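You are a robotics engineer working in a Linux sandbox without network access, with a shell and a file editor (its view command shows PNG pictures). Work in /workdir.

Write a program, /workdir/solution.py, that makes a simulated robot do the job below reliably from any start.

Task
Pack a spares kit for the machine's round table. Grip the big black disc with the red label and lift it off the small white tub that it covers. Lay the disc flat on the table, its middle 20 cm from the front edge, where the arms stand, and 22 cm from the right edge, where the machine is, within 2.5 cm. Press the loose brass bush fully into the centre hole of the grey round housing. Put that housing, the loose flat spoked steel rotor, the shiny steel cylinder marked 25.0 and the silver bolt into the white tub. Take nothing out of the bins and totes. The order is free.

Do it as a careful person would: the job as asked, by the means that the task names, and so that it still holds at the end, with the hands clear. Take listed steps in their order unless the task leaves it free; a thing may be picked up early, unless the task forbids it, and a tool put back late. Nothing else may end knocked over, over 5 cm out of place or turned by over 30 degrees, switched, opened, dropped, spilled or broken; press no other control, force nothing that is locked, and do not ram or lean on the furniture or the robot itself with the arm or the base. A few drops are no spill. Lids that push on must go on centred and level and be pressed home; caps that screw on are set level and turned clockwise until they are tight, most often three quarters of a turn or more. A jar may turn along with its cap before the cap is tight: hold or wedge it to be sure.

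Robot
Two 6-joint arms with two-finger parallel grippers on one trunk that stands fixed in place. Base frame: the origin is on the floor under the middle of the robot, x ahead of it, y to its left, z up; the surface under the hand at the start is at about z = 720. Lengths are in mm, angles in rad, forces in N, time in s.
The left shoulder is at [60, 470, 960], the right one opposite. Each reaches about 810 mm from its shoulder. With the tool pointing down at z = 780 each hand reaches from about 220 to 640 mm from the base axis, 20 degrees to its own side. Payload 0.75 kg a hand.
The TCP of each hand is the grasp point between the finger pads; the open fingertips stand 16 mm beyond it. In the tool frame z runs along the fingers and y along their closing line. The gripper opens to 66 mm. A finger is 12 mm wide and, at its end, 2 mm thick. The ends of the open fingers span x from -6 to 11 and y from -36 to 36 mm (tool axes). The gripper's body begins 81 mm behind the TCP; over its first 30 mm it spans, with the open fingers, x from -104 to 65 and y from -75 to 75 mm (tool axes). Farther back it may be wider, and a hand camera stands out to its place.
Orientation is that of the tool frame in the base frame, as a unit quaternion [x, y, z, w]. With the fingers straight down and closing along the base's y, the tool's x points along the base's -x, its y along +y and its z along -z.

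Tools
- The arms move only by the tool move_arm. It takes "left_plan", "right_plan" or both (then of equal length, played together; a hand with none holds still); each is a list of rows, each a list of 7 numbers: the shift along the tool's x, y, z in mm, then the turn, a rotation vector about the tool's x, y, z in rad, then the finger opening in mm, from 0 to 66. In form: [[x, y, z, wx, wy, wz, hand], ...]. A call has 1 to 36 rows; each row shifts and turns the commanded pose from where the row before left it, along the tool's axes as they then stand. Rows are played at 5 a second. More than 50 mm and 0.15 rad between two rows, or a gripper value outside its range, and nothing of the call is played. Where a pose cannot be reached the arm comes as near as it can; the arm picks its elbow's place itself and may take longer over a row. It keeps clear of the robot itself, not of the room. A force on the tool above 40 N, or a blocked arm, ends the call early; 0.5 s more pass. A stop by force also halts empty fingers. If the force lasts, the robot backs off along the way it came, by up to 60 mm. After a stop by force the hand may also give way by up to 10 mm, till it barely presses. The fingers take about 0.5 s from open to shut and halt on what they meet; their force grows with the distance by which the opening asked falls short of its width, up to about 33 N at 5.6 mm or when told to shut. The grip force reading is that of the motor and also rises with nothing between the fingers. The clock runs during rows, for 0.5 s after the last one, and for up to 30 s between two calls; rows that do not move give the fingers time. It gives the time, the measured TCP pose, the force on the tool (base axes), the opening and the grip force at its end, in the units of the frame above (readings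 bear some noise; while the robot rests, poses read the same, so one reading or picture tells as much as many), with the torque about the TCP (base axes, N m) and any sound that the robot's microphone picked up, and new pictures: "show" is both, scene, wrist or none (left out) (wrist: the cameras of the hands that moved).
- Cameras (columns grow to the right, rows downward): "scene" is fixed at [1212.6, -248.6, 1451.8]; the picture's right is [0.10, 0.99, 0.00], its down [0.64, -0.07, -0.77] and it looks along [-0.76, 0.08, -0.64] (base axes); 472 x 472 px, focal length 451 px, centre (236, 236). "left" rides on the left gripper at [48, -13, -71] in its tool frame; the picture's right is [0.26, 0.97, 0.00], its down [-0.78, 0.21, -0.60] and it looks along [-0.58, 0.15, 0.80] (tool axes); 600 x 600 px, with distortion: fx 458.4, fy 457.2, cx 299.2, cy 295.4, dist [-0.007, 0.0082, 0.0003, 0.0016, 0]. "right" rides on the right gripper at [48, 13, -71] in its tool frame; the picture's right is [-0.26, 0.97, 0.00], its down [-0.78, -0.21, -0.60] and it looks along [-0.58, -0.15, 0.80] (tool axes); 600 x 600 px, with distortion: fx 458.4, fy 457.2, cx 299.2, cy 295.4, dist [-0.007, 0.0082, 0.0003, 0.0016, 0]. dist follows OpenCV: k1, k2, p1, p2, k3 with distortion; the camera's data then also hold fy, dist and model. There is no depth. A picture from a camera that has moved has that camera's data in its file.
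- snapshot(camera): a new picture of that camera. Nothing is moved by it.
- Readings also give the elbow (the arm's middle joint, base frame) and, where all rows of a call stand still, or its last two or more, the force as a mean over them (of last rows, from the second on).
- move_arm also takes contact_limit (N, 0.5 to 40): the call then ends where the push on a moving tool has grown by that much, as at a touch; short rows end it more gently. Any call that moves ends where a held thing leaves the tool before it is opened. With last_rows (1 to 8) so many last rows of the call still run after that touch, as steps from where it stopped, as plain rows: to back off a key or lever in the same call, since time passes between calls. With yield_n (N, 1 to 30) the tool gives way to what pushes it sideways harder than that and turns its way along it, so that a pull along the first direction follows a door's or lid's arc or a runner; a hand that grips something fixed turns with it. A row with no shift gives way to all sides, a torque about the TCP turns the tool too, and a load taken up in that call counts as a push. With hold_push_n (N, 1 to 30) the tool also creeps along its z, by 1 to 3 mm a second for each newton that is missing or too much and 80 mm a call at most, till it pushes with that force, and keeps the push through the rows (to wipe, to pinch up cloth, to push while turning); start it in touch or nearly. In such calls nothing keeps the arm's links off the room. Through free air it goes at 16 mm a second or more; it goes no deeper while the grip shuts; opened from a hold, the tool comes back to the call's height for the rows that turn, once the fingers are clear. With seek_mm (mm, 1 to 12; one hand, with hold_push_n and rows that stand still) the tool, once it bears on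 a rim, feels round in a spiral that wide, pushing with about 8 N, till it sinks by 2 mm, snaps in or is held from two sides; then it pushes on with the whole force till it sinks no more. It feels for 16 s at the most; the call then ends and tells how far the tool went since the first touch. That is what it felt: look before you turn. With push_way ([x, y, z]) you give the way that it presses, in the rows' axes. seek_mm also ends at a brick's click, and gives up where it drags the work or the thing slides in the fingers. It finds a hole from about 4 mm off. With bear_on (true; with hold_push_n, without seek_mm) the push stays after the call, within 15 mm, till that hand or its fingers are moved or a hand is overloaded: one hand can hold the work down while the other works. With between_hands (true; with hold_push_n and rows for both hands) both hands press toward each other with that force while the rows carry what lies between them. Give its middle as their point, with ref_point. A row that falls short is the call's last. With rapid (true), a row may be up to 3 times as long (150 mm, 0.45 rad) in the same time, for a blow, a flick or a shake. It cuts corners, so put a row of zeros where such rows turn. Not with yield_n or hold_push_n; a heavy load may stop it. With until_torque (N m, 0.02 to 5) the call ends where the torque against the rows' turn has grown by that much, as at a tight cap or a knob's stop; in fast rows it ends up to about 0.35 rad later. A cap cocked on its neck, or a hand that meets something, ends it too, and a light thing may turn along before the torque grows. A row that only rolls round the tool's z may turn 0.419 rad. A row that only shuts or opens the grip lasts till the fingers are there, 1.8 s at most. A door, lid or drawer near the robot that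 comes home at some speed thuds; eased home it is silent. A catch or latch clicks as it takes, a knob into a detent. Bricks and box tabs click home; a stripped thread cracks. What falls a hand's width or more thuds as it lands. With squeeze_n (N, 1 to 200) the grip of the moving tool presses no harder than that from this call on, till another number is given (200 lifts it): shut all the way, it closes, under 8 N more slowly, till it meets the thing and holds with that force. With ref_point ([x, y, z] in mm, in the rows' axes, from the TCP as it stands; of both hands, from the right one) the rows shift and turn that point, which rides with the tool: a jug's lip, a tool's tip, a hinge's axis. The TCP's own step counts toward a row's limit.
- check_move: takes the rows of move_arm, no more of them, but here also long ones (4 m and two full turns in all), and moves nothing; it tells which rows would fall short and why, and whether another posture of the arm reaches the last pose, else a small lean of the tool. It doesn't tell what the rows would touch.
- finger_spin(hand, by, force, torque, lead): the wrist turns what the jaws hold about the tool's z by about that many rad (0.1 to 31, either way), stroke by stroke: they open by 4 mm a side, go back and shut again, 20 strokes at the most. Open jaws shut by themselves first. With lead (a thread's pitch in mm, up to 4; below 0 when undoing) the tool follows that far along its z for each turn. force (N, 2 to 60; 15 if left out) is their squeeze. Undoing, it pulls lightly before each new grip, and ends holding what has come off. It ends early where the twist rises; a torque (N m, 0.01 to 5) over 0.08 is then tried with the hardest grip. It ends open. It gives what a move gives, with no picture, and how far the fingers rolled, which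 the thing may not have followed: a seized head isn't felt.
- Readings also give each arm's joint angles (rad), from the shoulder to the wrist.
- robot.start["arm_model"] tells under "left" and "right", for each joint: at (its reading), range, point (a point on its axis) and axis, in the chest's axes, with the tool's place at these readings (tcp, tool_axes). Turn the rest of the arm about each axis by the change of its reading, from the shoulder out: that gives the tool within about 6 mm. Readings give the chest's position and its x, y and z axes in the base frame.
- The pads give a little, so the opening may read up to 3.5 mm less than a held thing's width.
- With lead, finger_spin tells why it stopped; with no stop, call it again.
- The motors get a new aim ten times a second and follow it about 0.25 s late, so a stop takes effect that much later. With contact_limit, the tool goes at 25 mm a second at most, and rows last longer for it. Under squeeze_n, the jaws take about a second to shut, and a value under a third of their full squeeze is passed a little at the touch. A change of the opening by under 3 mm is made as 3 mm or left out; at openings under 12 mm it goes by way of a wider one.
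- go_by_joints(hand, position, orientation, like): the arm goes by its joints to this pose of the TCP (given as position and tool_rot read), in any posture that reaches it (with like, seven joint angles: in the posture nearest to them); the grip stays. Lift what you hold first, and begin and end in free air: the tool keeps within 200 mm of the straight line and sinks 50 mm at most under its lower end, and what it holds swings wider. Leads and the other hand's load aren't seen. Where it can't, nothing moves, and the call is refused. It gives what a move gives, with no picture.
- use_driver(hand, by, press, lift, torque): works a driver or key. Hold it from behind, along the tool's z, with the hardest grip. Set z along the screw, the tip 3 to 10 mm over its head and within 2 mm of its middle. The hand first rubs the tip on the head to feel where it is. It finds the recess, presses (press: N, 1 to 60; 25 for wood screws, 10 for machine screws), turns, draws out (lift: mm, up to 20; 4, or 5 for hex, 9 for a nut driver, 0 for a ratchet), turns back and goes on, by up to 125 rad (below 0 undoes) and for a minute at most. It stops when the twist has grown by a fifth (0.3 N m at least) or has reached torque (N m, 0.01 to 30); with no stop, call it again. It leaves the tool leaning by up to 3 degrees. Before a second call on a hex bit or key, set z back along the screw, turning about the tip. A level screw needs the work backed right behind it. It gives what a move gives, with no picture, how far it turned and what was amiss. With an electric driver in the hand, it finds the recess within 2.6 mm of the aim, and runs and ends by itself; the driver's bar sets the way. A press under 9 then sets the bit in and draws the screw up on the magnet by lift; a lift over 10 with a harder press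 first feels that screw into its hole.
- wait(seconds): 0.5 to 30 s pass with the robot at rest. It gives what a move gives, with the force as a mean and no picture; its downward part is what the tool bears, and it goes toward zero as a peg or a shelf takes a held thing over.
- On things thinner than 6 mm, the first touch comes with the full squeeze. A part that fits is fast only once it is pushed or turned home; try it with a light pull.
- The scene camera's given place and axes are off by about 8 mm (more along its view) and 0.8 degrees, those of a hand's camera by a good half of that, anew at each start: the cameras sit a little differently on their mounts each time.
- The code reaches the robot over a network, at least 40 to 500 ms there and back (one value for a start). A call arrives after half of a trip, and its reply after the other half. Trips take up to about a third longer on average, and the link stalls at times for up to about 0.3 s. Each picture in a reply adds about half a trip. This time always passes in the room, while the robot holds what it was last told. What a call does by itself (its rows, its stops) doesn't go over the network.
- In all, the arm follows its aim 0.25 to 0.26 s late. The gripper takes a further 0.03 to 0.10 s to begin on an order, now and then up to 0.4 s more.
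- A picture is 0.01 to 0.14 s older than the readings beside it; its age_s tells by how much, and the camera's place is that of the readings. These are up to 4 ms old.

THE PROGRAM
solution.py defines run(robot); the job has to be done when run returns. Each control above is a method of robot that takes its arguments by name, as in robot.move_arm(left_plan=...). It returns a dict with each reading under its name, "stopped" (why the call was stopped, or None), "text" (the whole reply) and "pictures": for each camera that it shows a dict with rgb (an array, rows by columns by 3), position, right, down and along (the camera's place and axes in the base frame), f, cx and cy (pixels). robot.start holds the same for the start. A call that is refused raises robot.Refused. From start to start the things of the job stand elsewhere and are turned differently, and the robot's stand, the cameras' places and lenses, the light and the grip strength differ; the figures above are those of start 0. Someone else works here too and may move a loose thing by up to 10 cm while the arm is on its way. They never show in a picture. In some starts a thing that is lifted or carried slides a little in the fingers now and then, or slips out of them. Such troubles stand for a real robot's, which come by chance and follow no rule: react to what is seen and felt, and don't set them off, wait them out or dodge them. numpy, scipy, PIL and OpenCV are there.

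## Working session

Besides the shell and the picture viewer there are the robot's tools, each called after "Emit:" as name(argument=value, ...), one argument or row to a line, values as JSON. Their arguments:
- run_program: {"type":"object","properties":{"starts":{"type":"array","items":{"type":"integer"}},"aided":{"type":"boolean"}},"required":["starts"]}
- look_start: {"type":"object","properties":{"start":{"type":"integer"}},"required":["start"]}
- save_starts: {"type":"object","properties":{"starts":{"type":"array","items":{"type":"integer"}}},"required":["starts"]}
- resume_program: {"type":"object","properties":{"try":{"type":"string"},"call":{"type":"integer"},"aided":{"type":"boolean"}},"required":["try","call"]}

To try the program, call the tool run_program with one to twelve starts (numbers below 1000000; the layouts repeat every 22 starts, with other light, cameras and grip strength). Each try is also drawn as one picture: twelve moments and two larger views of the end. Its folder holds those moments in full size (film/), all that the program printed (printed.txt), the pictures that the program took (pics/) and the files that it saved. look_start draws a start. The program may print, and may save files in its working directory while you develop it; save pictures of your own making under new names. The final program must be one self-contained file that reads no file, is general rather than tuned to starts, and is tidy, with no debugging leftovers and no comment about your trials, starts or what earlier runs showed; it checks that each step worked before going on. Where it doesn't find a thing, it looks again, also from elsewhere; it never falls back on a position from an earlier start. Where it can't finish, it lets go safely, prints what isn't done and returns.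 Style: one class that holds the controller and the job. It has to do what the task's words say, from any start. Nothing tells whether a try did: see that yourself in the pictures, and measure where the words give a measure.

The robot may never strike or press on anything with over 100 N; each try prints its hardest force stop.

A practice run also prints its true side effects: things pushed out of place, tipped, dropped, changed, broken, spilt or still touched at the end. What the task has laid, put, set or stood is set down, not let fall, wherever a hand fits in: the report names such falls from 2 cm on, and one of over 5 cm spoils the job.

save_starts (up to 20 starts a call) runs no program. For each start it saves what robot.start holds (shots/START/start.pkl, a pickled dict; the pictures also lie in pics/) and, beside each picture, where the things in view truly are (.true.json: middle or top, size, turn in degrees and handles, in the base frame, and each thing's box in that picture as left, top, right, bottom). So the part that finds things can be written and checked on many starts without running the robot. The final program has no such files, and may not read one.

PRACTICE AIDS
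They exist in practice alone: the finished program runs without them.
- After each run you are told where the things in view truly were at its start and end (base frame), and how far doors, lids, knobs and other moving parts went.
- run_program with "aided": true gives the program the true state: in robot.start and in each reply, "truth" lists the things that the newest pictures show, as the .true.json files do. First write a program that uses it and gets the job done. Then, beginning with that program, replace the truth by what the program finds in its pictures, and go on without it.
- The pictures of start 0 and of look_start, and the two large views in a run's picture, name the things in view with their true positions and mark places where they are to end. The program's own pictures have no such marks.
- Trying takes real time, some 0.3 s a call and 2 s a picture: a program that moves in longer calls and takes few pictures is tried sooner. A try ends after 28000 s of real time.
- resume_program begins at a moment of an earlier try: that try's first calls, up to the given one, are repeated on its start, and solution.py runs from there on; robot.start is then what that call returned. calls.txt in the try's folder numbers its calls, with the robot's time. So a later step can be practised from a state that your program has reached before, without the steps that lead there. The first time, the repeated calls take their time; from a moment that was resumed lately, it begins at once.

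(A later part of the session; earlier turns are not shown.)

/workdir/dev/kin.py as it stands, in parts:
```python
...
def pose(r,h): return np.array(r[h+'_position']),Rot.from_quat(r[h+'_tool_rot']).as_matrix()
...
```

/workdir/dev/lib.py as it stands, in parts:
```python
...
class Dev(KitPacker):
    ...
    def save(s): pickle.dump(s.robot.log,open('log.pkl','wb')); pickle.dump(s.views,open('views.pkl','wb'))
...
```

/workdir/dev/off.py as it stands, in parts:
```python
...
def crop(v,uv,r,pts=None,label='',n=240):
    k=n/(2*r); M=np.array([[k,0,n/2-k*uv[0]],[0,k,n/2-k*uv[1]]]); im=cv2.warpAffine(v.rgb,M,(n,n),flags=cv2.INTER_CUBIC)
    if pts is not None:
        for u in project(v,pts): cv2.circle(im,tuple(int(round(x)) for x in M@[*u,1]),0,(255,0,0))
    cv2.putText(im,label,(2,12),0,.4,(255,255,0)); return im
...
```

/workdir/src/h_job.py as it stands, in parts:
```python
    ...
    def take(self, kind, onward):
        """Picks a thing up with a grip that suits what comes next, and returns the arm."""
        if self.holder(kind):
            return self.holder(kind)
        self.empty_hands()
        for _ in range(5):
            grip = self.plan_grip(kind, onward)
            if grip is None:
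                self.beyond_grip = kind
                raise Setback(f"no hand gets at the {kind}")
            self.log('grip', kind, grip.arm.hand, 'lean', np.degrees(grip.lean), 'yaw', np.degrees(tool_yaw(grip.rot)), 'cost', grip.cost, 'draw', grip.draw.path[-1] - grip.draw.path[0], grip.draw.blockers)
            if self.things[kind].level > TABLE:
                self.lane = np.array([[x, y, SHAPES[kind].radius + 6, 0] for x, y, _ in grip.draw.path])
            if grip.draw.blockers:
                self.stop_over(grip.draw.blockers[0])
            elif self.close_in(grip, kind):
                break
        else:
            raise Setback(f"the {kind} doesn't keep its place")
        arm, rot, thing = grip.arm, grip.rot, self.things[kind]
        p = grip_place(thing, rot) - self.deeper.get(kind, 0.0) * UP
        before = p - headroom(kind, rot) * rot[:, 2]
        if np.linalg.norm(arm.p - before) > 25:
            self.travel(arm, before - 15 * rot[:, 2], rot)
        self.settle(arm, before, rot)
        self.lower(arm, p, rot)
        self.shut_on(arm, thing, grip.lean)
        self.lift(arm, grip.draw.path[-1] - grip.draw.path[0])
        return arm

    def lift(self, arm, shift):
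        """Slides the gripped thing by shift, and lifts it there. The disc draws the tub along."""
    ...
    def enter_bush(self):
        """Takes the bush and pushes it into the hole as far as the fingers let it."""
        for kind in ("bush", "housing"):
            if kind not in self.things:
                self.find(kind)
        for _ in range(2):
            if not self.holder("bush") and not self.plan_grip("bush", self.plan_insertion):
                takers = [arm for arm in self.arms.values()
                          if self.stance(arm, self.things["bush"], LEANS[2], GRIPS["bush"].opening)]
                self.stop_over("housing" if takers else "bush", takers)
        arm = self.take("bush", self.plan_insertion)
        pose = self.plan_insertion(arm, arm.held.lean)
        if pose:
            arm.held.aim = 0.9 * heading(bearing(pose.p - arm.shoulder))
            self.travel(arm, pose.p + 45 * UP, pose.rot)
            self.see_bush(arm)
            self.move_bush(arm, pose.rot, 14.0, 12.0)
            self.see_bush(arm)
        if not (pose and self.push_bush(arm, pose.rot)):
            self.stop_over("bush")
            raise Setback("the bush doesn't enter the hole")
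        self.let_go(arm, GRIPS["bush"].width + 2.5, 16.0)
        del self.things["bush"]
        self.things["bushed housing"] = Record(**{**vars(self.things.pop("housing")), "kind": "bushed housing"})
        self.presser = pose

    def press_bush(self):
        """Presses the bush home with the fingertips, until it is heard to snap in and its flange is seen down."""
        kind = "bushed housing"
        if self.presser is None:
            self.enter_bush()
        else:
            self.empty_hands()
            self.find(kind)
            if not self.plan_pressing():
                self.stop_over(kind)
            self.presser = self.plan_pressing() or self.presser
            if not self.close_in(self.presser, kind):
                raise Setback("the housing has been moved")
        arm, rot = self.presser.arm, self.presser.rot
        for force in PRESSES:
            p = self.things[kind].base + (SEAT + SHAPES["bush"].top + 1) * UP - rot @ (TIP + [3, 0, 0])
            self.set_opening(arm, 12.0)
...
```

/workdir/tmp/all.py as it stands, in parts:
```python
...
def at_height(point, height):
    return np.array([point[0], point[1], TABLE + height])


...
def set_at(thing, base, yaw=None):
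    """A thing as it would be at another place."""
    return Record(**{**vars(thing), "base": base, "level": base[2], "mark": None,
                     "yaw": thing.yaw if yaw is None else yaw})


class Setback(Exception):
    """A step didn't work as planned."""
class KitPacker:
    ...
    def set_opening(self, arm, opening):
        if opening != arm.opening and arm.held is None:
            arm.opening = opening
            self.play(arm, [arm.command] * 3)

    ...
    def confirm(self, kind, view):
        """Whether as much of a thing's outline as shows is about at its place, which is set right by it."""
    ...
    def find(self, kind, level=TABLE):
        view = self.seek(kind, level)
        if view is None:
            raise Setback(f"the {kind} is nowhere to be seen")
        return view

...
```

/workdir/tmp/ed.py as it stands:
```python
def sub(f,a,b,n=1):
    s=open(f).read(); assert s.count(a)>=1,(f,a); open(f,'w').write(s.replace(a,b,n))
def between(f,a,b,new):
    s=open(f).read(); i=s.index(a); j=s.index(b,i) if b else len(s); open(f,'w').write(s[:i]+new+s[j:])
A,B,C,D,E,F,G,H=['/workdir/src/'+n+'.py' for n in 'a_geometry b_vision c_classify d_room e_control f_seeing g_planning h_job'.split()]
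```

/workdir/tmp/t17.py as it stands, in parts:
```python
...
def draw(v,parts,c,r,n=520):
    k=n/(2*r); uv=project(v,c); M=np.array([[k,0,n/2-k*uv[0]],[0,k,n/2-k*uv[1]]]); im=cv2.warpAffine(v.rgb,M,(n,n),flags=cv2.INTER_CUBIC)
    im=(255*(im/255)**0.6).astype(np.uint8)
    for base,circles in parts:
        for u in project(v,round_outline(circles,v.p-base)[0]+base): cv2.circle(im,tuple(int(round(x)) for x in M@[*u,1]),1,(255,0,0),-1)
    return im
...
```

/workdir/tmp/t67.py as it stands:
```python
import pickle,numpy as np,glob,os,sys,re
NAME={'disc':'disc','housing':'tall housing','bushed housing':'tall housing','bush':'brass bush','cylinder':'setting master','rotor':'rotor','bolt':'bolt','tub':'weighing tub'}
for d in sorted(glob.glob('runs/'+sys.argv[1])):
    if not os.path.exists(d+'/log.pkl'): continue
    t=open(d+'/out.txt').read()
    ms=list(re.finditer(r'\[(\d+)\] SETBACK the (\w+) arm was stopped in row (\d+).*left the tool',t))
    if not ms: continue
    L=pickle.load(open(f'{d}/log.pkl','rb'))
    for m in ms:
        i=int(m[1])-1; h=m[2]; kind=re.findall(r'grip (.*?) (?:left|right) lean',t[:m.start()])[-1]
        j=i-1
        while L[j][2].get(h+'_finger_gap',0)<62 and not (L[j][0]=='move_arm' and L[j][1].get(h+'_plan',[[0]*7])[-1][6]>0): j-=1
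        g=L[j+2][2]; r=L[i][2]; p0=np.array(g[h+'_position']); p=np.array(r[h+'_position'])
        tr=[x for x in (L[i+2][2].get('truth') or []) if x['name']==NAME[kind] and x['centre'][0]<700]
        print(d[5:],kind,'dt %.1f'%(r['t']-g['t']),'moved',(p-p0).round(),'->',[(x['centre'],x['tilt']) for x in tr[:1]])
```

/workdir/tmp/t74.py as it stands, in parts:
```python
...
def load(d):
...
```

```bash
cd /workdir && grep -v "  mv\|  ->" runs/050_start446/out.txt | sed -n '/^\[68\]/,$p' | cut -c1-200 | head -110; ls runs/050_start446/pics | head -30
```

```text
[68]   see bush [374.   77.9 741.8] yaw -0 fit 0.57 view 0.75 truth ([368.0, 76.0, 746.0], 735.0, -99.0, 21)
[68]   see housing [378.1  73.9 720.1] yaw -0 fit 0.87 view 0.51 truth ([368.0, 76.0, 735.0], 720.0, 105.0, 0)
[68] rel [-4.1  4.  21.8]
[70]   see bush [377.9  75.1 757.2] yaw -0 fit 0.76 view 0.75 truth ([372.0, 73.0, 760.0], 748.0, -99.0, 22)
[70] HANGING [-5.1  4.8 23.8] [-0.2  0.1 -0.2]
[72]   press 10.0 [378.2  73.2 767.1] [-0.1, -0.2, 13.5]
[79]   press 27.0 [382.5  70.6 772.6] [0.4, 2.1, 26.8]
[80] top press [ 2.4 -2.1  7.7]
[83]   see bushed housing [376.5  65.8 720.1] yaw -0 fit 0.64 view 1.00 truth ([367.0, 67.0, 735.0], 720.0, 104.0, 0)
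[83] proud None False [742.0, 755.0]
[86]   press 31.0 [381.1  62.6 772.5] [8.2, -7.8, 28.0]
[87] top press [ 1.7 -0.8  6.4]
[90]   see bushed housing [376.5  65.8 719.9] yaw 0 fit 0.62 view 1.00 truth ([367.0, 67.0, 735.0], 720.0, 104.0, 0)
[90] proud None False [742.0, 755.0]
[93]   press 33.0 [379.4  62.7 772.5] [-1.2, 3.4, 30.2]
[94] top press [-0.6 -0.4  5.6]
[97]   see bushed housing [376.6  65.8 720.1] yaw 0 fit 0.62 view 1.00 truth ([367.0, 67.0, 735.0], 720.0, 104.0, 0)
[97] proud None False [742.0, 755.0]
[100]   press 35.0 [379.9  63.3 772.6] [4.9, -6.0, 32.9]
[101] top press [-0.4 -0.1  5.2]
[104]   see bushed housing [375.6  66.6 720.2] yaw -0 fit 0.62 view 1.00 truth ([366.0, 67.0, 735.0], 720.0, 104.0, 0)
[104] proud None False [742.0, 755.0]
[104] SETBACK the bush is not seen to be home
[107]   see bushed housing NONE truth ([366.0, 67.0, 735.0], 720.0, 104.0, 0)
[109]   see bushed housing NONE truth ([366.0, 67.0, 735.0], 720.0, 104.0, 0)
[112]   see bushed housing [381.   65.5 712.3] yaw -0 fit 0.56 view 1.00 truth ([366.0, 67.0, 735.0], 720.0, 104.0, 0)
[115]   see bushed housing NONE truth ([366.0, 67.0, 735.0], 720.0, 104.0, 0)
[117]   see bushed housing NONE truth ([366.0, 67.0, 735.0], 720.0, 104.0, 0)
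[119]   see bushed housing NONE truth ([366.0, 67.0, 735.0], 720.0, 104.0, 0)
[122]   see bushed housing [382.1  67.2 710.7] yaw -0 fit 0.59 view 1.00 truth ([366.0, 67.0, 735.0], 720.0, 104.0, 0)
[125]   see bushed housing [376.2  66.1 719.7] yaw 0 fit 0.65 view 1.00 truth ([366.0, 67.0, 735.0], 720.0, 104.0, 0)
[128]   press 27.0 [382.8  59.8 771.5] [5.8, -7.7, 27.1]
[129] top press [ 2.2 -1.1  5.3]
[132]   see bushed housing [376.4  65.8 719.7] yaw 0 fit 0.59 view 1.00 truth ([366.0, 68.0, 735.0], 720.0, 104.0, 0)
[132] proud None False [742.0, 755.0]
[135]   press 31.0 [382.9  61.2 771.7] [1.9, -1.0, 27.5]
[136] top press [ 2.2 -0.5  5.2]
[139]   see bushed housing [377.   65.3 719.7] yaw 0 fit 0.57 view 1.00 truth ([366.0, 67.0, 735.0], 720.0, 104.0, 0)
[139] proud None False [742.0, 755.0]
[142]   press 33.0 [383.   60.9 771.9] [3.2, -3.6, 32.3]
[143] top press [ 2.3 -0.5  5.4]
[146]   see bushed housing [378.5  63.9 720. ] yaw 0 fit 0.54 view 1.00 truth ([368.0, 65.0, 735.0], 720.0, 104.0, 0)
[146] proud None False [742.0, 755.0]
[150]   press 35.0 [383.4  56.8 772.4] [5.3, -6.2, 0.2]
[151] top press [ 1.2 -2.4  5.6]
[154]   see bushed housing [378.5  64.4 720. ] yaw 0 fit 0.55 view 1.00 truth ([368.0, 65.0, 735.0], 720.0, 104.0, 0)
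[154] proud None False [742.0, 755.0]
[154] SETBACK the bush is not seen to be home
[157]   see bushed housing NONE truth ([368.0, 65.0, 735.0], 720.0, 104.0, 0)
[159]   see bushed housing NONE truth ([368.0, 65.0, 735.0], 720.0, 104.0, 0)
[162]   see bushed housing NONE truth ([368.0, 65.0, 735.0], 720.0, 104.0, 0)
[165]   see bushed housing NONE truth ([368.0, 65.0, 735.0], 720.0, 104.0, 0)
[167]   see bushed housing NONE truth ([368.0, 65.0, 735.0], 720.0, 104.0, 0)
[169]   see bushed housing NONE truth ([368.0, 65.0, 735.0], 720.0, 104.0, 0)
[171]   see bushed housing NONE truth ([368.0, 65.0, 735.0], 720.0, 104.0, 0)
[174]   see bushed housing NONE truth ([368.0, 65.0, 735.0], 720.0, 104.0, 0)
[176]   see bushed housing NONE truth ([368.0, 65.0, 735.0], 720.0, 104.0, 0)
[178]   see bushed housing NONE truth ([368.0, 65.0, 735.0], 720.0, 104.0, 0)
[180]   see bushed housing NONE truth ([368.0, 65.0, 735.0], 720.0, 104.0, 0)
[180] SETBACK the bushed housing is nowhere to be seen
[184]   see bushed housing NONE truth ([368.0, 65.0, 735.0], 720.0, 104.0, 0)
[186]   see bushed housing NONE truth ([368.0, 65.0, 735.0], 720.0, 104.0, 0)
[189]   see bushed housing [383.4  71.  717.8] yaw 0 fit 0.56 view 1.00 truth ([368.0, 65.0, 735.0], 720.0, 104.0, 0)
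[192]   see bushed housing NONE truth ([368.0, 65.0, 735.0], 720.0, 104.0, 0)
[194]   see bushed housing NONE truth ([368.0, 65.0, 735.0], 720.0, 104.0, 0)
[196]   see bushed housing NONE truth ([368.0, 65.0, 735.0], 720.0, 104.0, 0)
[199]   see bushed housing [382.1  71.9 718.3] yaw 0 fit 0.56 view 1.00 truth ([368.0, 65.0, 735.0], 720.0, 104.0, 0)
[202]   see bushed housing [379.6  68.9 720.4] yaw -0 fit 0.55 view 1.00 truth ([368.0, 65.0, 735.0], 720.0, 104.0, 0)
[205]   press 27.0 [384.4  61.7 772.3] [6.9, -8.3, 32.3]
[206] top press [ 2.2 -2.8  6.2]
[209]   see bushed housing [383.3  64.  720.1] yaw 0 fit 0.56 view 1.00 truth ([371.0, 60.0, 735.0], 720.0, 104.0, 0)
[209] proud None False [742.0, 755.0]
[212]   press 31.0 [388.9  57.5 772.1] [0.1, -0.9, 32.9]
[213] top press [ 1.1 -2.3  6.1]
[216]   see bushed housing [386.4  59.6 719.7] yaw 0 fit 0.56 view 1.00 truth ([375.0, 56.0, 735.0], 720.0, 104.0, 0)
[216] proud None False [742.0, 755.0]
[219]   press 33.0 [390.2  53.3 771.7] [3.6, -4.9, 33.5]
[220] top press [-0.2 -1.9  5.4]
[223]   see bushed housing [388.8  57.5 719.6] yaw 0 fit 0.58 view 1.00 truth ([377.0, 54.0, 735.0], 720.0, 104.0, 0)
[223] proud None False [742.0, 755.0]
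[226]   press 35.0 [393.9  51.6 772. ] [-7.9, 14.2, 32.4]
[227] top press [ 0.8 -1.4  5.1]
[230]   see bushed housing [390.7  54.3 719.6] yaw 0 fit 0.58 view 1.00 truth ([379.0, 50.0, 735.0], 720.0, 104.0, 0)
[230] proud None False [742.0, 755.0]
[230] SETBACK the bush is not seen to be home
[233]   see bushed housing NONE truth ([379.0, 50.0, 735.0], 720.0, 104.0, 0)
[235]   see bushed housing NONE truth ([379.0, 50.0, 735.0], 720.0, 104.0, 0)
[238]   see bushed housing NONE truth ([379.0, 50.0, 735.0], 720.0, 104.0, 0)
[241]   see bushed housing NONE truth ([379.0, 50.0, 735.0], 720.0, 104.0, 0)
[243]   see bushed housing NONE truth ([379.0, 50.0, 735.0], 720.0, 104.0, 0)
[245]   see bushed housing [391.   48.2 722.4] yaw -0 fit 0.56 view 1.00 truth ([379.0, 50.0, 735.0], 720.0, 104.0, 0)
[247]   see bushed housing NONE truth ([379.0, 50.0, 735.0], 720.0, 104.0, 0)
[249]   see bushed housing NONE truth ([379.0, 50.0, 735.0], 720.0, 104.0, 0)
[251]   see bushed housing NONE truth ([379.0, 50.0, 735.0], 720.0, 104.0, 0)
[254]   see bushed housing NONE truth ([379.0, 50.0, 735.0], 720.0, 104.0, 0)
[257]   see bushed housing NONE truth ([379.0, 50.0, 735.0], 720.0, 104.0, 0)
[259]   see bushed housing NONE truth ([379.0, 50.0, 735.0], 720.0, 104.0, 0)
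[261]   see bushed housing NONE truth ([379.0, 50.0, 735.0], 720.0, 104.0, 0)
[263]   see bushed housing NONE truth ([379.0, 50.0, 735.0], 720.0, 104.0, 0)
[266]   see bushed housing NONE truth ([379.0, 50.0, 735.0], 720.0, 104.0, 0)
[268]   see bushed housing NONE truth ([379.0, 50.0, 735.0], 720.0, 104.0, 0)
[270]   see bushed housing NONE truth ([379.0, 50.0, 735.0], 720.0, 104.0, 0)
[272]   see bushed housing NONE truth ([379.0, 50.0, 735.0], 720.0, 104.0, 0)
[272] SETBACK the bushed housing is nowhere to be seen
[275]   see bushed housing NONE truth ([379.0, 50.0, 735.0], 720.0, 104.0, 0)
[277]   see bushed housing NONE truth ([379.0, 50.0, 735.0], 720.0, 104.0, 0)
[279]   see bushed housing NONE truth ([379.0, 50.0, 735.0], 720.0, 104.0, 0)
[282]   see bushed housing NONE truth ([379.0, 50.0, 735.0], 720.0, 104.0, 0)
[284]   see bushed housing NONE truth ([379.0, 50.0, 735.0], 720.0, 104.0, 0)
[286]   see bushed housing [390.2  48.2 722.1] yaw -0 fit 0.55 view 1.00 truth ([379.0, 50.0, 735.0], 720.0, 104.0, 0)
091_left.json
091_left.png
106_left.json
106_left.png
114_left.json
114_left.png
122_left.json
122_left.png
130_left.json
130_left.png
133_left.json
133_left.png
136_left.json
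136_left.png
139_right.json
139_right.png
143_left.json
143_left.png
145_left.json
145_left.png
147_left.json
147_left.png
151_right.json
151_right.png
155_left.json
155_left.png
162_left.json
162_left.png
170_left.json
170_left.png
```

```bash
cd /workdir && python3 -c "
from PIL import Image
import pickle
L=pickle.load(open('runs/050_start446/log.pkl','rb'))
o=Image.new('RGB',(1500,1000))
for k,i in enumerate([83,90,107,109,112,125]):
    p=list(L[i][2]['pictures'].values())[0]['rgb']
    o.paste(Image.fromarray(p).crop((150,100,450,400)).resize((500,500),Image.LANCZOS),((k%3)*500,(k//3)*500))
o.save('tmp/v446b.png')
for i in range(68,91):
    r=L[i][2]
    print(i,L[i][0],r.get('left_finger_gap'),[(t['name'],t['centre'],t['tilt']) for t in r.get('truth') or [] if t['name'] in('brass bush','tall housing') and t['centre'][0]<600])
"
```

```text
68 snapshot None [('tall housing', [368.0, 76.0, 735.0], 0), ('brass bush', [368.0, 76.0, 746.0], 21)]
69 move_arm 19.2 [('tall housing', [373.0, 72.0, 748.0], 1), ('brass bush', [373.0, 73.0, 760.0], 22)]
70 snapshot None [('tall housing', [373.0, 72.0, 748.0], 0), ('brass bush', [372.0, 73.0, 760.0], 22)]
71 move_arm 19.2 [('tall housing', [367.0, 67.0, 735.0], 0), ('brass bush', [369.0, 74.0, 750.0], 22)]
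72 move_arm 19.2 [('tall housing', [367.0, 68.0, 735.0], 0), ('brass bush', [368.0, 75.0, 749.0], 22)]
73 move_arm 19.2 [('tall housing', [367.0, 68.0, 735.0], 0), ('brass bush', [369.0, 75.0, 750.0], 22)]
74 move_arm 19.2 [('tall housing', [367.0, 68.0, 735.0], 0), ('brass bush', [369.0, 75.0, 750.0], 22)]
75 move_arm 23.2 [('tall housing', [367.0, 68.0, 735.0], 0), ('brass bush', [370.0, 72.0, 748.0], 0)]
76 move_arm 23.2 [('tall housing', [367.0, 68.0, 735.0], 0), ('brass bush', [370.0, 72.0, 748.0], 0)]
77 move_arm 12.2 [('tall housing', [367.0, 68.0, 735.0], 0), ('brass bush', [370.0, 72.0, 748.0], 0)]
78 move_arm 12.2 [('tall housing', [367.0, 67.0, 735.0], 0), ('brass bush', [371.0, 71.0, 748.0], 1)]
79 move_arm 12.2 [('tall housing', [367.0, 67.0, 735.0], 0), ('brass bush', [370.0, 73.0, 748.0], 5)]
80 move_arm 12.2 [('tall housing', [367.0, 67.0, 735.0], 0), ('brass bush', [370.0, 72.0, 748.0], 0)]
81 move_arm 12.2 [('tall housing', [367.0, 67.0, 735.0], 0), ('brass bush', [370.0, 72.0, 748.0], 0)]
82 move_arm 65.6 [('tall housing', [367.0, 67.0, 735.0], 0), ('brass bush', [370.0, 72.0, 748.0], 0)]
83 snapshot None [('tall housing', [367.0, 67.0, 735.0], 0), ('brass bush', [370.0, 72.0, 748.0], 0)]
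84 move_arm 12.4 [('tall housing', [367.0, 67.0, 735.0], 0), ('brass bush', [370.0, 72.0, 748.0], 0)]
85 move_arm 12.4 [('tall housing', [367.0, 67.0, 735.0], 0), ('brass bush', [371.0, 72.0, 749.0], 2)]
86 move_arm 12.4 [('tall housing', [367.0, 67.0, 735.0], 0), ('brass bush', [370.0, 73.0, 748.0], 3)]
87 move_arm 12.4 [('tall housing', [367.0, 67.0, 735.0], 0), ('brass bush', [370.0, 73.0, 748.0], 0)]
88 move_arm 12.4 [('tall housing', [367.0, 67.0, 735.0], 0), ('brass bush', [370.0, 73.0, 748.0], 0)]
89 move_arm 65.6 [('tall housing', [367.0, 67.0, 735.0], 0), ('brass bush', [370.0, 73.0, 748.0], 0)]
90 snapshot None [('tall housing', [367.0, 67.0, 735.0], 0), ('brass bush', [370.0, 73.0, 748.0], 0)]
```

View /workdir/tmp/v446b.png

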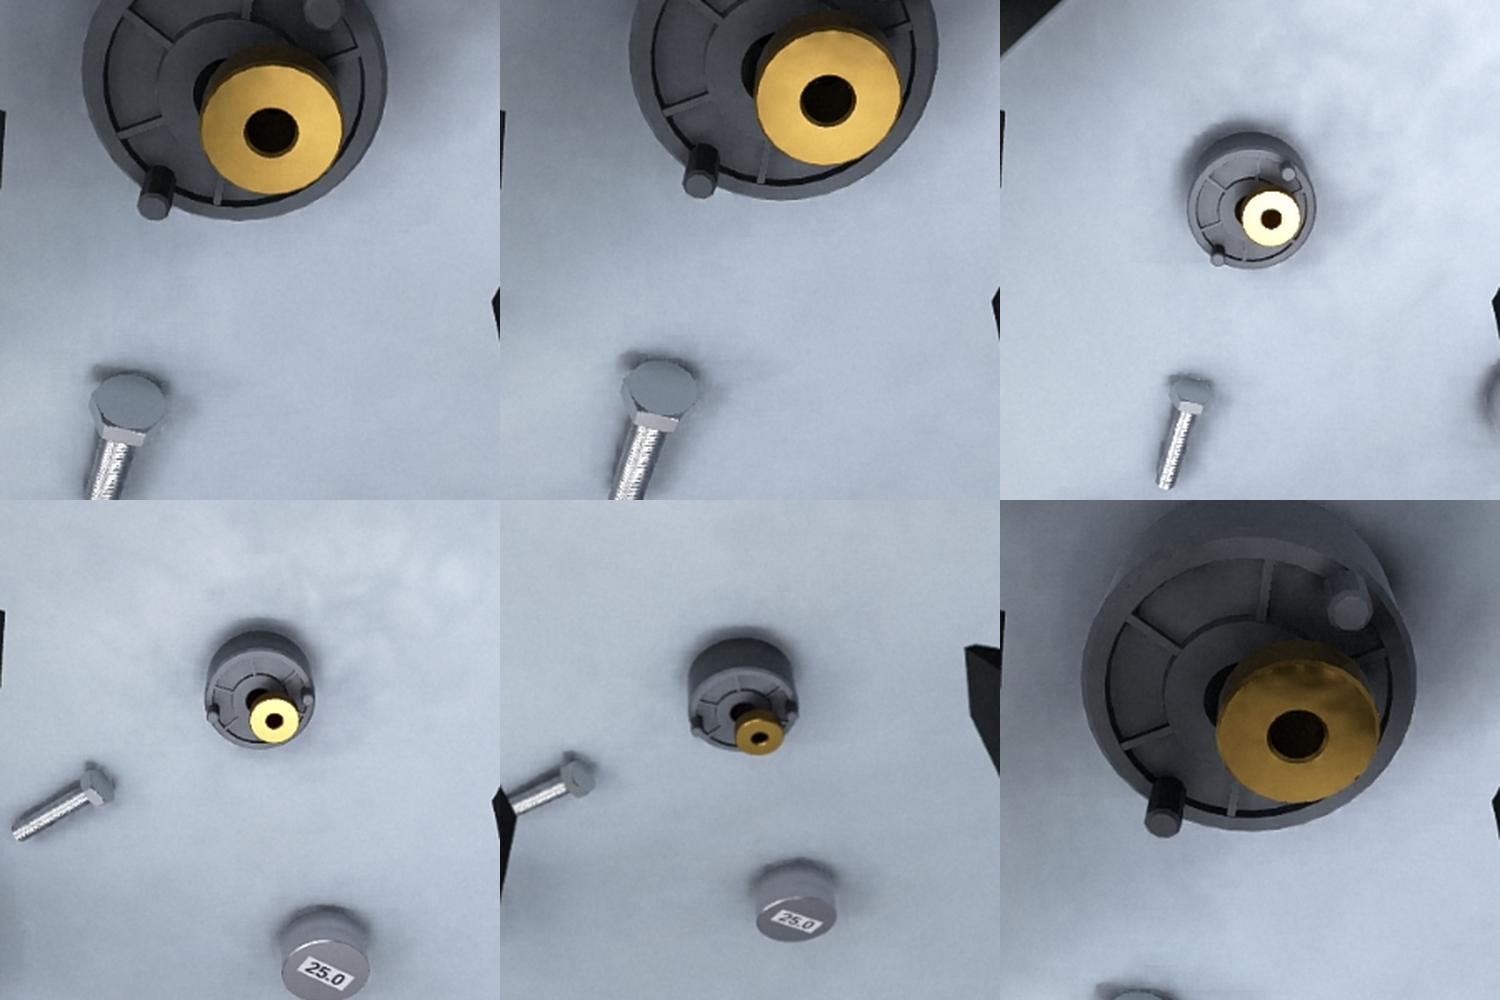

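```bash
cd /workdir && cat > tmp/t83.py <<'EOF'
import glob,re
import numpy as np
rows=[]
for f in sorted(glob.glob('runs/0[3-4]*_start*/out.txt')):
    t=open(f).read()
    tp=[[float(x) for x in m.split()] for m in re.findall(r'top press \[(.*?)\]',t)]
    pr=re.findall(r'proud (\S+) (True|False)? ?\[?([\d.]+)?',t)
    if not tp: continue
    s=' | '.join('%.1f %s %s %s'%(a[2],b[0],b[1][:1],b[2]) for a,b in zip(tp,pr))
    rows.append((f[5:-8],len(tp),tp[0][2],s))
z=np.array([r[2] for r in rows]); print(len(rows),np.percentile(z,[0,5,50,95,100]))
for r in rows:
    if r[1]>1 or r[2]>2: print(r[0],r[3])
EOF
python3 tmp/t83.py; grep -n "def press_bush" -B3 -A36 src/h_job.py
```

```text
93 [-2.   -1.2   0.2   1.74  3.5 ]
031_start3 2.8 0.03  736.0
031_start8 0.6 0.68  736.0 | 0.1 0.72  736.0 | 0.2 0.94  736.0
036_start240 1.5 1.19 F 737.0 | 0.3 0.04 T 736.0
037_start220 -1.3 1.05 F 737.0 | 1.1 -0.06 T 736.0
037_start235 1.8 1.56 F 737.0 | 0.5 0.27 T 736.0
037_start238 3.5 0.14 T 736.0
038_start245 3.2 1.44 F 737.0 | 1.6 0.35 T 736.0
039_start261 0.4 1.18 F 737.0 | -0.5 0.11 T 736.0
048_start407 0.7 1.28 F 737.0 | -0.2 0.07 T 736.0
367-        self.things["bushed housing"] = Record(**{**vars(self.things.pop("housing")), "kind": "bushed housing"})
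368-        self.presser = pose
369-
370:    def press_bush(self):
371-        """Presses the bush home with the fingertips, until it is heard to snap in and its flange is seen down."""
372-        kind = "bushed housing"
373-        if self.presser is None:
374-            self.enter_bush()
375-        else:
376-            self.empty_hands()
377-            self.find(kind)
378-            if not self.plan_pressing():
379-                self.stop_over(kind)
380-            self.presser = self.plan_pressing() or self.presser
381-            if not self.close_in(self.presser, kind):
382-                raise Setback("the housing has been moved")
383-        arm, rot = self.presser.arm, self.presser.rot
384-        for force in PRESSES:
385-            p = self.things[kind].base + (SEAT + SHAPES["bush"].top + 1) * UP - rot @ (TIP + [3, 0, 0])
386-            self.set_opening(arm, 12.0)
387-            self.move(arm, (p + 10 * UP, rot), (p, rot), step=5.0, free=False)
388-            self.press(arm, force)
389-            self.log('top press', arm.p - p)
390-            if arm.gap > 15:
391-                self.set_opening(arm, GRIPS["bush"].width + 2.5)
392-            self.move(arm, (p + 25 * UP, rot), step=15.0, free=False)
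393-            self.set_opening(arm, OPEN)
394-            view = self.take_view(arm)
395-            if not self.confirm(kind, view):
396-                raise Setback("the housing has been moved")
397-            proud = flange_gap(view, self.things[kind].base)
398-            self.log('proud', proud, self.snapped, self.robot.truth.get('bush', {}).get('foot_top_z'))
399-            if proud is not None and (proud < 1.6 if self.snapped else proud < 0.6 and force == PRESSES[-1]):
400-                return
401-        raise Setback("the bush is not seen to be home")
402-
403-    def ready_tub(self):
404-        """Draws the tub nearer if no arm reaches all over its floor."""
405-        if not self.packers(self.things["tub"]):
406-            self.shift_tub()
```

```bash
cd /workdir/tmp && cat > e91.py <<'EOF'
from ed import *
sub(H,'''        del self.things["bush"]
        self.things["bushed housing"] = Record(**{**vars(self.things.pop("housing")), "kind": "bushed housing"})
        self.presser = pose
''','''        del self.things["bush"]
        self.rename("housing", "bushed housing")
        self.presser = pose

    def rename(self, kind, now):
        self.things[now] = Record(**{**vars(self.things.pop(kind)), "kind": now})

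    def regain_bush(self, view):
        """Counts a bush that has stayed out of the hole as loose, and takes it up if it stands on the housing."""
        pose, self.presser = self.presser, None
        self.rename("bushed housing", "housing")
        top = at_height(self.things["housing"].base, SHAPES["housing"].top)
        self.things["bush"] = set_at(Record(kind="bush", yaw=0.0), top)
        if not self.confirm("bush", view):
            self.things["bush"] = set_at(self.things["bush"], at_height(top, 0))
            self.find("bush")
            return
        self.set_opening(pose.arm, GRIPS["bush"].opening)
        self.pick(pose, "bush", np.zeros(3))
''')
sub(H,'''            raise Setback(f"the {kind} doesn't keep its place")
        arm, rot, thing = grip.arm, grip.rot, self.things[kind]
''','''            raise Setback(f"the {kind} doesn't keep its place")
        self.pick(grip, kind, grip.draw.path[-1] - grip.draw.path[0])
        return grip.arm

    def pick(self, grip, kind, shift):
        """From close by, puts the open fingers round a thing, shuts them and lifts it."""
        arm, rot, thing = grip.arm, grip.rot, self.things[kind]
''')
sub(H,'''        self.lift(arm, grip.draw.path[-1] - grip.draw.path[0])
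        return arm
''','''        self.lift(arm, shift)
''')
sub(H,'''            self.log('top press', arm.p - p)
''','''            self.log('top press', arm.p - p)
            short = arm.p[2] - p[2]
''')
sub(H,'''            if proud is not None and (proud < 1.6 if''','''            if force > PRESSES[0] and not self.snapped and (proud is None or short > 3.5):
                self.regain_bush(view)
                raise Setback("the bush has stayed out of the hole")
            if proud is not None and (proud < 1.6 if''')
EOF
python3 e91.py; cd ..; grep -n "def take(" -A38 src/h_job.py
```

```text
58:    def take(self, kind, onward):
59-        """Picks a thing up with a grip that suits what comes next, and returns the arm."""
60-        if self.holder(kind):
61-            return self.holder(kind)
62-        self.empty_hands()
63-        for _ in range(5):
64-            grip = self.plan_grip(kind, onward)
65-            if grip is None:
66-                self.beyond_grip = kind
67-                raise Setback(f"no hand gets at the {kind}")
68-            self.log('grip', kind, grip.arm.hand, 'lean', np.degrees(grip.lean), 'yaw', np.degrees(tool_yaw(grip.rot)), 'cost', grip.cost, 'draw', grip.draw.path[-1] - grip.draw.path[0], grip.draw.blockers)
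69-            if self.things[kind].level > TABLE:
70-                self.lane = np.array([[x, y, SHAPES[kind].radius + 6, 0] for x, y, _ in grip.draw.path])
71-            if grip.draw.blockers:
72-                self.stop_over(grip.draw.blockers[0])
73-            elif self.close_in(grip, kind):
74-                break
75-        else:
76-            raise Setback(f"the {kind} doesn't keep its place")
77-        self.pick(grip, kind, grip.draw.path[-1] - grip.draw.path[0])
78-        return grip.arm
79-
80-    def pick(self, grip, kind, shift):
81-        """From close by, puts the open fingers round a thing, shuts them and lifts it."""
82-        arm, rot, thing = grip.arm, grip.rot, self.things[kind]
83-        p = grip_place(thing, rot) - self.deeper.get(kind, 0.0) * UP
84-        before = p - headroom(kind, rot) * rot[:, 2]
85-        if np.linalg.norm(arm.p - before) > 25:
86-            self.travel(arm, before - 15 * rot[:, 2], rot)
87-        self.settle(arm, before, rot)
88-        self.lower(arm, p, rot)
89-        self.shut_on(arm, thing, grip.lean)
90-        self.lift(arm, shift)
91-
92-    def lift(self, arm, shift):
93-        """Slides the gripped thing by shift, and lifts it there. The disc draws the tub along."""
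94-        thing, p, rot = self.things[arm.held.kind], arm.p + shift, arm.rot
95-        if thing.level == TABLE + COVER_HEIGHT:
96-            tub = self.things.get("tub", Record(kind="tub", yaw=0.0))
```

Emit:
resume_program(
  try="049_start446",
  call=70,
  aided=true,
)

```text
start 446: the program ran to its end; ended at 813 s after 274 calls; force stops 0; side effects: none; picture: runs/051_start446/film.png
truly, at the start (base frame, mm): disc middle [559.0, -50.0, 773.0], turned -90.0 degrees; stores table top [470.0, -100.0, 720.0], turned -90.0 degrees; tall housing middle [368.0, 76.0, 735.0], turned 104.0 degrees; rotor middle [426.0, 279.0, 726.0], turned -141.0 degrees; weighing tub middle [559.0, -50.0, 750.0], turned -90.0 degrees; setting master middle [524.0, 113.0, 732.0], turned 61.0 degrees; bolt middle [436.0, -28.0, 729.0], turned -54.0 degrees; brass bush middle [449.0, 110.0, 726.0], turned -90.0 degrees; parts scale tare button middle [413.0, 375.0, 739.0], slid to -0.0 (shut 0.0, open 2.0); parts scale middle [499.0, 430.0, 729.0], turned -90.0 degrees
truly, at the end (base frame, mm): disc middle [467.0, -327.0, 748.0], turned -146.0 degrees; stores table top [470.0, -100.0, 720.0], turned -90.0 degrees; tall housing middle [580.0, -47.0, 739.0], turned 36.0 degrees; rotor middle [540.0, -48.0, 758.0], turned 127.0 degrees; weighing tub middle [557.0, -51.0, 750.0], turned -90.0 degrees; setting master middle [533.0, -49.0, 736.0], turned -11.0 degrees; parts scale tare button middle [413.0, 375.0, 739.0], slid to -0.0 (shut 0.0, open 2.0); parts scale middle [499.0, 430.0, 729.0], turned -90.0 degrees
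truly, parts that move: parts scale tare button slides from 0 (shut) to 2 (open) mm: -0 at the start, -0 to -0 on the way, -0 at the end
Setback: the bush has stayed out of the hole
Setback: no hand gets at the bolt
Setback: the left arm was stopped in row 8 (left hand): the held thing left the tool; the commanded pose is now the measured one
Setback: the left arm was stopped in row 8 (left hand): the held thing left the tool; the commanded pose is now the measured one
The kit is packed.
```

```bash
cd /workdir && grep -v "  mv\|  ->" runs/051_start446/out.txt | sed -n '/^\[80\]/,$p' | cut -c1-180 | head -100; python3 tmp/t67.py '051_*'
```

```text
[80] top press [ 1.6 -1.4  7.6]
[83]   see bushed housing [376.5  66.1 720. ] yaw 0 fit 0.63 view 1.00 truth ([367.0, 68.0, 735.0], 720.0, 104.0, 0)
[83] proud None False [742.0, 755.0]
[86]   press 31.0 [379.5  63.7 772.4] [9.7, -12.2, 29.1]
[87] top press [0.  0.2 5.7]
[90]   see bushed housing [374.8  67.9 720. ] yaw -0 fit 0.64 view 1.00 truth ([365.0, 69.0, 735.0], 720.0, 104.0, 0)
[90] proud None False [742.0, 755.0]
[90]   see bush [377.9  73.9 741.3] yaw 0 fit 1.00 view 1.00 truth ([368.0, 75.0, 748.0], 742.0, -97.0, 0)
[97] SETBACK the bush has stayed out of the hole
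[100]   see bush [374.8  66.3 785.6] yaw -0 fit 0.96 view 0.78 truth ([367.0, 67.0, 790.0], 784.0, -97.0, 1)
[100]   see housing [374.   67.2 720.3] yaw -0 fit 0.89 view 0.87 truth ([364.0, 68.0, 735.0], 720.0, 105.0, 0)
[100] rel [ 0.7 -0.9 65.5]
[102]   see bush [374.   67.7 756.3] yaw 0 fit 0.89 view 0.78 truth ([365.0, 68.0, 762.0], 755.0, -98.0, 0)
[102]   see housing [374.   67.6 720. ] yaw -0 fit 0.88 view 0.64 truth ([364.0, 68.0, 735.0], 720.0, 105.0, 0)
[102] rel [ 0.   0.1 36.3]
[104]   press 4.0 [376.7  65.3 767.1] [3.1, -2.3, 7.5]
[106]   see bush [374.5  67.2 744.8] yaw -0 fit 0.85 view 0.76 truth ([366.0, 67.0, 748.0], 742.0, -98.0, 1)
[106]   see housing [375.1  66.5 720.4] yaw -0 fit 0.89 view 0.54 truth ([365.0, 67.0, 735.0], 720.0, 105.0, 0)
[106] rel [-0.6  0.8 24.7]
[106] miss [0.7 0.4 0.2] aim [ 0.6 -0.7  0. ]
[107]   press 16.0 [374.3  68.4 762.7] [3.6, -4.3, 14.6]
[109]   see bush [372.7  70.  739.9] yaw -0 fit 0.85 view 0.78 truth ([364.0, 69.0, 744.0], 737.0, -97.0, 5)
[109]   see housing [374.3  68.7 720.4] yaw -0 fit 0.83 view 0.51 truth ([364.0, 69.0, 735.0], 720.0, 105.0, 0)
[109] rel [-1.7  1.4 19.8]
[111]   see bush [376.   69.8 754.3] yaw -0 fit 0.91 view 0.78 truth ([368.0, 68.0, 758.0], 750.0, -97.0, 5)
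[111] HANGING [-1.8  1.5 21.5] [-0.3  0.3 -1.1]
[113]   press 10.0 [374.1  70.3 761.8] [4.6, -5.0, 12.7]
[120]   press 27.0 [377.8  68.  767.6] [7.0, -7.2, 26.4]
[121] top press [-0.2  2.3 -0. ]
[124]   see bushed housing [371.6  72.5 720. ] yaw 0 fit 0.92 view 0.99 truth ([361.0, 73.0, 735.0], 720.0, 104.0, 0)
[124] proud 0.22 True [736.0, 749.0]
[124] grip bolt right lean 5.0 yaw 127.9 cost 7.95 draw [0. 0. 0.] []
[128]   see bolt NONE truth ([508.0, 11.0, 729.0], 720.0, -35.0, 0)
[131]   see bolt NONE truth ([508.0, 11.0, 729.0], 720.0, -35.0, 0)
[133]   see bolt [517.4  11.5 720. ] yaw 133 fit 0.82 view 1.00 truth ([508.0, 11.0, 729.0], 720.0, -35.0, 0)
[134] SETBACK no hand gets at the bolt
[138]   see bolt NONE truth ([508.0, 11.0, 729.0], 720.0, -35.0, 0)
[140]   see bolt [516.9  12.2 720. ] yaw 133 fit 0.80 view 1.00 truth ([508.0, 11.0, 729.0], 720.0, -35.0, 0)
[140] make room bolt {'disc': np.float64(254.15118452562405), 'cylinder': np.float64(76.71437885001325), 'rotor': np.float64(249.37685734527923), 'tub': np.float64(104.144746526887
[140] grip bolt left lean 32.0 yaw -46.73 cost 6.57 draw [0. 0. 0.] []
[144]   see bolt [519.9   8.7 720. ] yaw 151 fit 0.79 view 1.00 truth ([508.0, 11.0, 729.0], 720.0, -35.0, 0)
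[144] grip bolt left lean 32.0 yaw -29.33 cost 7.59 draw [0. 0. 0.] []
[146]   see bolt [520.    8.3 720. ] yaw 148 fit 0.80 view 1.00 truth ([508.0, 11.0, 729.0], 720.0, -35.0, 0)
[153] stopover bolt [390. -45. 720.]
[158] grip bolt right lean 10.0 yaw -33.97 cost 5.23 draw [0. 0. 0.] []
[162]   see bolt [388.2 -48.7 720. ] yaw 328 fit 1.01 view 1.00 truth ([377.0, -44.0, 729.0], 720.0, -33.0, 0)
[162] grip bolt right lean 10.0 yaw -32.01 cost 4.94 draw [0. 0. 0.] []
[164]   see bolt [385.4 -47.1 720. ] yaw 328 fit 1.02 view 1.00 truth ([377.0, -44.0, 729.0], 720.0, -33.0, 0)
[172]   see tub [ 517.1 -152.8  720.1] yaw 0 fit 0.83 view 0.59 truth ([512.0, -149.0, 750.0], 720.0, -90.0, 0)
[174] short 4.83
[180]   see tub [ 525.3 -145.3  719.4] yaw -1 fit 0.99 view 1.00 truth ([514.0, -144.0, 750.0], 720.0, -91.0, 0)
[180] in tub bolt [ 9.5 33.5  3.6] 0.7048054
[180] grip cylinder left lean 20.0 yaw -37.09 cost 3.31 draw [0. 0. 0.] []
[184]   see cylinder [536.7 111.2 719.5] yaw 0 fit 1.00 view 1.00 truth ([524.0, 113.0, 732.0], 720.0, 61.0, 0)
[186]   see cylinder [534.2 112.4 721.5] yaw -0 fit 0.92 view 1.00 truth ([524.0, 113.0, 732.0], 720.0, 61.0, 0)
[190] stopover cylinder [375. -30. 720.]
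[195] grip cylinder right lean 5.0 yaw 54.27 cost 0.61 draw [0. 0. 0.] []
[198]   see cylinder [376.3 -31.9 716.9] yaw 0 fit 1.00 view 1.00 truth ([365.0, -31.0, 732.0], 720.0, 40.0, 0)
[200]   see cylinder [376.8 -31.5 717.9] yaw 0 fit 0.97 view 1.00 truth ([365.0, -31.0, 732.0], 720.0, 40.0, 0)
[207]   see tub [ 525.3 -146.4  720. ] yaw -1 fit 0.86 view 0.70 truth ([514.0, -144.0, 750.0], 720.0, -91.0, 0)
[210] short 0.61
[216]   see tub [ 520.4 -142.3  719.2] yaw -2 fit 0.98 view 0.99 truth ([509.0, -141.0, 750.0], 720.0, -92.0, 0)
[216] in tub cylinder [-22.7   3.5   1.8] 0.86
[216] grip bushed housing left lean 5.0 yaw -51.98 cost 1.16 draw [0. 0. 0.] []
[219]   see bushed housing [371.8  72.5 719.8] yaw -0 fit 0.91 view 1.00 truth ([361.0, 73.0, 735.0], 720.0, 104.0, 0)
[221]   see bushed housing [372.1  73.  720. ] yaw 0 fit 0.90 view 1.00 truth ([361.0, 73.0, 735.0], 720.0, 104.0, 0)
[225] stopover bushed housing [330.   0. 720.]
[230] grip bushed housing right lean 10.0 yaw 59.91 cost 3.04 draw [0. 0. 0.] []
[233]   see bushed housing [332.3  -2.8 718.7] yaw 0 fit 0.89 view 1.00 truth ([320.0, -3.0, 735.0], 720.0, 96.0, 0)
[235]   see bushed housing [333.1  -1.8 718.8] yaw 0 fit 0.81 view 1.00 truth ([320.0, -3.0, 735.0], 720.0, 96.0, 0)
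[241]   see tub [ 523.4 -136.7  720. ] yaw -2 fit 0.84 view 0.62 truth ([509.0, -141.0, 750.0], 720.0, -92.0, 0)
[244] short 2.47
[250]   see tub [ 530.  -137.5  718.9] yaw -0 fit 0.99 view 1.00 truth ([518.0, -137.0, 750.0], 720.0, -91.0, 0)
[250] in tub bushed housing [23.2  2.9  4.9] 0.76
[250] grip rotor left lean 10.0 yaw -27.55 cost 2.71 draw [0. 0. 0.] []
[253]   see rotor [437.8 278.3 720.1] yaw 0 fit 0.78 view 1.00 truth ([426.0, 279.0, 726.0], 720.0, -141.0, 0)
[255]   see rotor [436.6 278.6 721.5] yaw -0 fit 0.62 view 1.00 truth ([426.0, 279.0, 726.0], 720.0, -141.0, 0)
[260] stopover rotor [345. -15. 720.]
[262] SETBACK the left arm was stopped in row 8 (left hand): the held thing left the tool; the commanded pose is now the measured one
[268]   see rotor NONE truth ([415.0, 247.0, 726.0], 720.0, -143.0, 0)
[270]   see rotor [422.6 242.7 720.1] yaw -0 fit 0.58 view 1.00 truth ([415.0, 247.0, 726.0], 720.0, -143.0, 0)
[270] grip rotor left lean 10.0 yaw -32.07 cost 2.49 draw [0. 0. 0.] []
[272]   see rotor [426.6 246.4 720.1] yaw 0 fit 0.79 view 1.00 truth ([415.0, 247.0, 726.0], 720.0, -143.0, 0)
[274]   see rotor [425.8 246.5 720.9] yaw -0 fit 0.66 view 1.00 truth ([415.0, 247.0, 726.0], 720.0, -143.0, 0)
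[279] SETBACK the left arm was stopped in row 8 (left hand): the held thing left the tool; the commanded pose is now the measured one
[285]   see rotor [426.3 245.3 715.2] yaw 0 fit 0.88 view 1.00 truth ([414.0, 246.0, 726.0], 720.0, -142.0, 0)
[285] grip rotor left lean 10.0 yaw -31.6 cost 2.51 draw [0. 0. 0.] []
[287]   see rotor [425.1 244.3 719.8] yaw 0 fit 0.76 view 1.00 truth ([414.0, 246.0, 726.0], 720.0, -142.0, 0)
[289]   see rotor [424.6 244.8 720.7] yaw -0 fit 0.68 view 1.00 truth ([414.0, 246.0, 726.0], 720.0, -142.0, 0)
[295] stopover rotor [345. -15. 720.]
[300] grip rotor right lean 10.0 yaw 57.83 cost 0.87 draw [0. 0. 0.] []
[303]   see rotor NONE truth ([335.0, -15.0, 726.0], 720.0, -170.0, 0)
[305]   see rotor NONE truth ([335.0, -15.0, 726.0], 720.0, -170.0, 0)
[307]   see rotor [345.  -14.4 716.8] yaw 0 fit 0.86 view 1.00 truth ([335.0, -15.0, 726.0], 720.0, -170.0, 0)
[309]   see rotor [348.6 -14.5 718.3] yaw 0 fit 0.68 view 1.00 truth ([335.0, -15.0, 726.0], 720.0, -170.0, 0)
[317]   see tub [ 530.  -139.9  720.1] yaw -1 fit 0.94 view 0.70 truth ([518.0, -137.0, 750.0], 720.0, -91.0, 0)
[319] short 4.58
[325]   see tub [ 529.8 -137.7  718.8] yaw -0 fit 0.98 view 1.00 truth ([518.0, -137.0, 750.0], 720.0, -91.0, 0)
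[325] in tub rotor [-16.6   1.3  33. ] 0.83
[325] pinch right 32.0 -0.38 [ 528.9 -138.   719.9] -> [569.6 -52.9 720. ]
051_start446 rotor dt 5.0 moved [-27. -80.  16.] -> [([415.0, 247.0, 726.0], 0)]
051_start446 rotor dt 2.1 moved [ 1. -1. 15.] -> [([414.0, 246.0, 726.0], 0)]
```

```bash
cd /workdir && cat tmp/t67.py; python3 tmp/t67.py '0[34]*' | grep -v "^04[678]_" | cut -c1-150; ls runs | cut -c1-3 | uniq -c | tail -25 | tr '\n' ' '
```

```text
import pickle,numpy as np,glob,os,sys,re
NAME={'disc':'disc','housing':'tall housing','bushed housing':'tall housing','bush':'brass bush','cylinder':'setting master','rotor':'rotor','bolt':'bolt','tub':'weighing tub'}
for d in sorted(glob.glob('runs/'+sys.argv[1])):
    if not os.path.exists(d+'/log.pkl'): continue
    t=open(d+'/out.txt').read()
    ms=list(re.finditer(r'\[(\d+)\] SETBACK the (\w+) arm was stopped in row (\d+).*left the tool',t))
    if not ms: continue
    L=pickle.load(open(f'{d}/log.pkl','rb'))
    for m in ms:
        i=int(m[1])-1; h=m[2]; kind=re.findall(r'grip (.*?) (?:left|right) lean',t[:m.start()])[-1]
        j=i-1
        while L[j][2].get(h+'_finger_gap',0)<62 and not (L[j][0]=='move_arm' and L[j][1].get(h+'_plan',[[0]*7])[-1][6]>0): j-=1
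        g=L[j+2][2]; r=L[i][2]; p0=np.array(g[h+'_position']); p=np.array(r[h+'_position'])
        tr=[x for x in (L[i+2][2].get('truth') or []) if x['name']==NAME[kind] and x['centre'][0]<700]
        print(d[5:],kind,'dt %.1f'%(r['t']-g['t']),'moved',(p-p0).round(),'->',[(x['centre'],x['tilt']) for x in tr[:1]])
030_start19 bolt dt 5.3 moved [-2. 30. 53.] -> [([368.0, -78.0, 728.0], 60)]
030_start19 cylinder dt 5.0 moved [  3.  -2. 101.] -> [([268.0, 59.0, 732.0], 0)]
030_start21 bushed housing dt 2.5 moved [ 0.  1. 14.] -> [([338.0, -10.0, 735.0], 0)]
031_start8 rotor dt 5.8 moved [  1. -19.  74.] -> [([404.0, -4.0, 726.0], 0)]
031_start8 rotor dt 1.9 moved [-1. -1. 16.] -> [([403.0, -6.0, 726.0], 0)]
032_start21 bolt dt 2.4 moved [ 0.  0. 14.] -> [([559.0, -240.0, 729.0], 0)]
034_start220 bolt dt 1.9 moved [ 1.  0. 12.] -> [([366.0, -329.0, 729.0], 0)]
034_start220 bolt dt 1.5 moved [3. 1. 9.] -> [([367.0, -333.0, 729.0], 0)]
034_start220 bolt dt 1.4 moved [2. 1. 7.] -> [([368.0, -334.0, 729.0], 0)]
034_start220 bolt dt 1.8 moved [ 0. -1. 10.] -> [([368.0, -336.0, 729.0], 0)]
034_start223 cylinder dt 5.7 moved [ 20. -31.  61.] -> [([399.0, -47.0, 732.0], 0)]
034_start223 rotor dt 6.2 moved [-105. -140.   18.] -> [([402.0, 96.0, 726.0], 0)]
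034_start223 rotor dt 5.6 moved [-69. -93.  20.] -> [([345.0, 19.0, 726.0], 0)]
035_start228 cylinder dt 5.6 moved [-91. -98.  24.] -> [([418.0, 51.0, 732.0], 0)]
035_start233 cylinder dt 5.1 moved [ 14. -15.  61.] -> [([403.0, -62.0, 732.0], 0)]
035_start234 rotor dt 4.8 moved [-1. -1. 74.] -> [([261.0, 27.0, 726.0], 0)]
037_start231 bolt dt 2.4 moved [-0.  1. 15.] -> [([353.0, -170.0, 727.0], 60)]
037_start238 disc dt 12.5 moved [ -12. -199.   -0.] -> [([428.0, -274.0, 748.0], 0)]
037_start238 rotor dt 5.4 moved [  7. -94.  19.] -> [([283.0, 129.0, 726.0], 0)]
038_start246 rotor dt 7.5 moved [ 98. -83.  77.] -> [([395.0, -59.0, 726.0], 0)]
038_start249 bush dt 5.3 moved [-31. -81.  20.] -> [([364.0, 72.0, 726.0], 0)]
038_start249 rotor dt 4.6 moved [ 11. -11.  13.] -> [([327.0, -3.0, 726.0], 0)]
039_start254 bolt dt 4.5 moved [ 2.  2. 71.] -> [([453.0, -95.0, 727.0], 60)]
039_start258 cylinder dt 2.3 moved [ 2. -2. 18.] -> [([539.0, 151.0, 732.0], 0)]
039_start261 bolt dt 3.9 moved [-1.  7. 26.] -> [([339.0, -112.0, 729.0], 0)]
041_start254 bolt dt 4.5 moved [ 2.  2. 71.] -> [([453.0, -95.0, 727.0], 60)]
042_start272 cylinder dt 5.5 moved [-74. -80.  23.] -> [([435.0, 75.0, 732.0], 0)]
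042_start272 rotor dt 4.2 moved [  6. -10.  33.] -> [([298.0, 7.0, 726.0], 0)]
042_start273 cylinder dt 4.5 moved [-12.  11.  22.] -> [([547.0, 60.0, 732.0], 0)]
042_start273 cylinder dt 4.6 moved [ 10. -24.  41.] -> [([406.0, -62.0, 732.0], 0)]
042_start273 rotor dt 5.6 moved [ 63. -88.  34.] -> [([369.0, -59.0, 726.0], 0)]
042_start273 rotor dt 2.3 moved [ 0.  0. 16.] -> [([370.0, -59.0, 726.0], 0)]
042_start273 rotor dt 2.6 moved [-0. -0. 13.] -> [([369.0, -62.0, 726.0], 0)]
045_start305 disc dt 14.9 moved [-125. -165.   64.] -> [([405.0, -170.0, 748.0], 0)]
049_start440 rotor dt 6.2 moved [-129. -165.   20.] -> [([435.0, 59.0, 726.0], 0)]
049_start446 bush dt 87.4 moved [-47. 127. 230.] -> [([325.0, 326.0, 726.0], 180)]
049_start446 bush dt 57.8 moved [-121. -254.  197.] -> []
      4 027       6 028       4 029       5 030       5 031       4 032       2 033       8 034       7 035       7 036       5 037      11 038      11 039       1 040       1 041      11 042      11 043       1 044       9 045      12 046      10 047       8 048      11 049       1 050       1 051 
```

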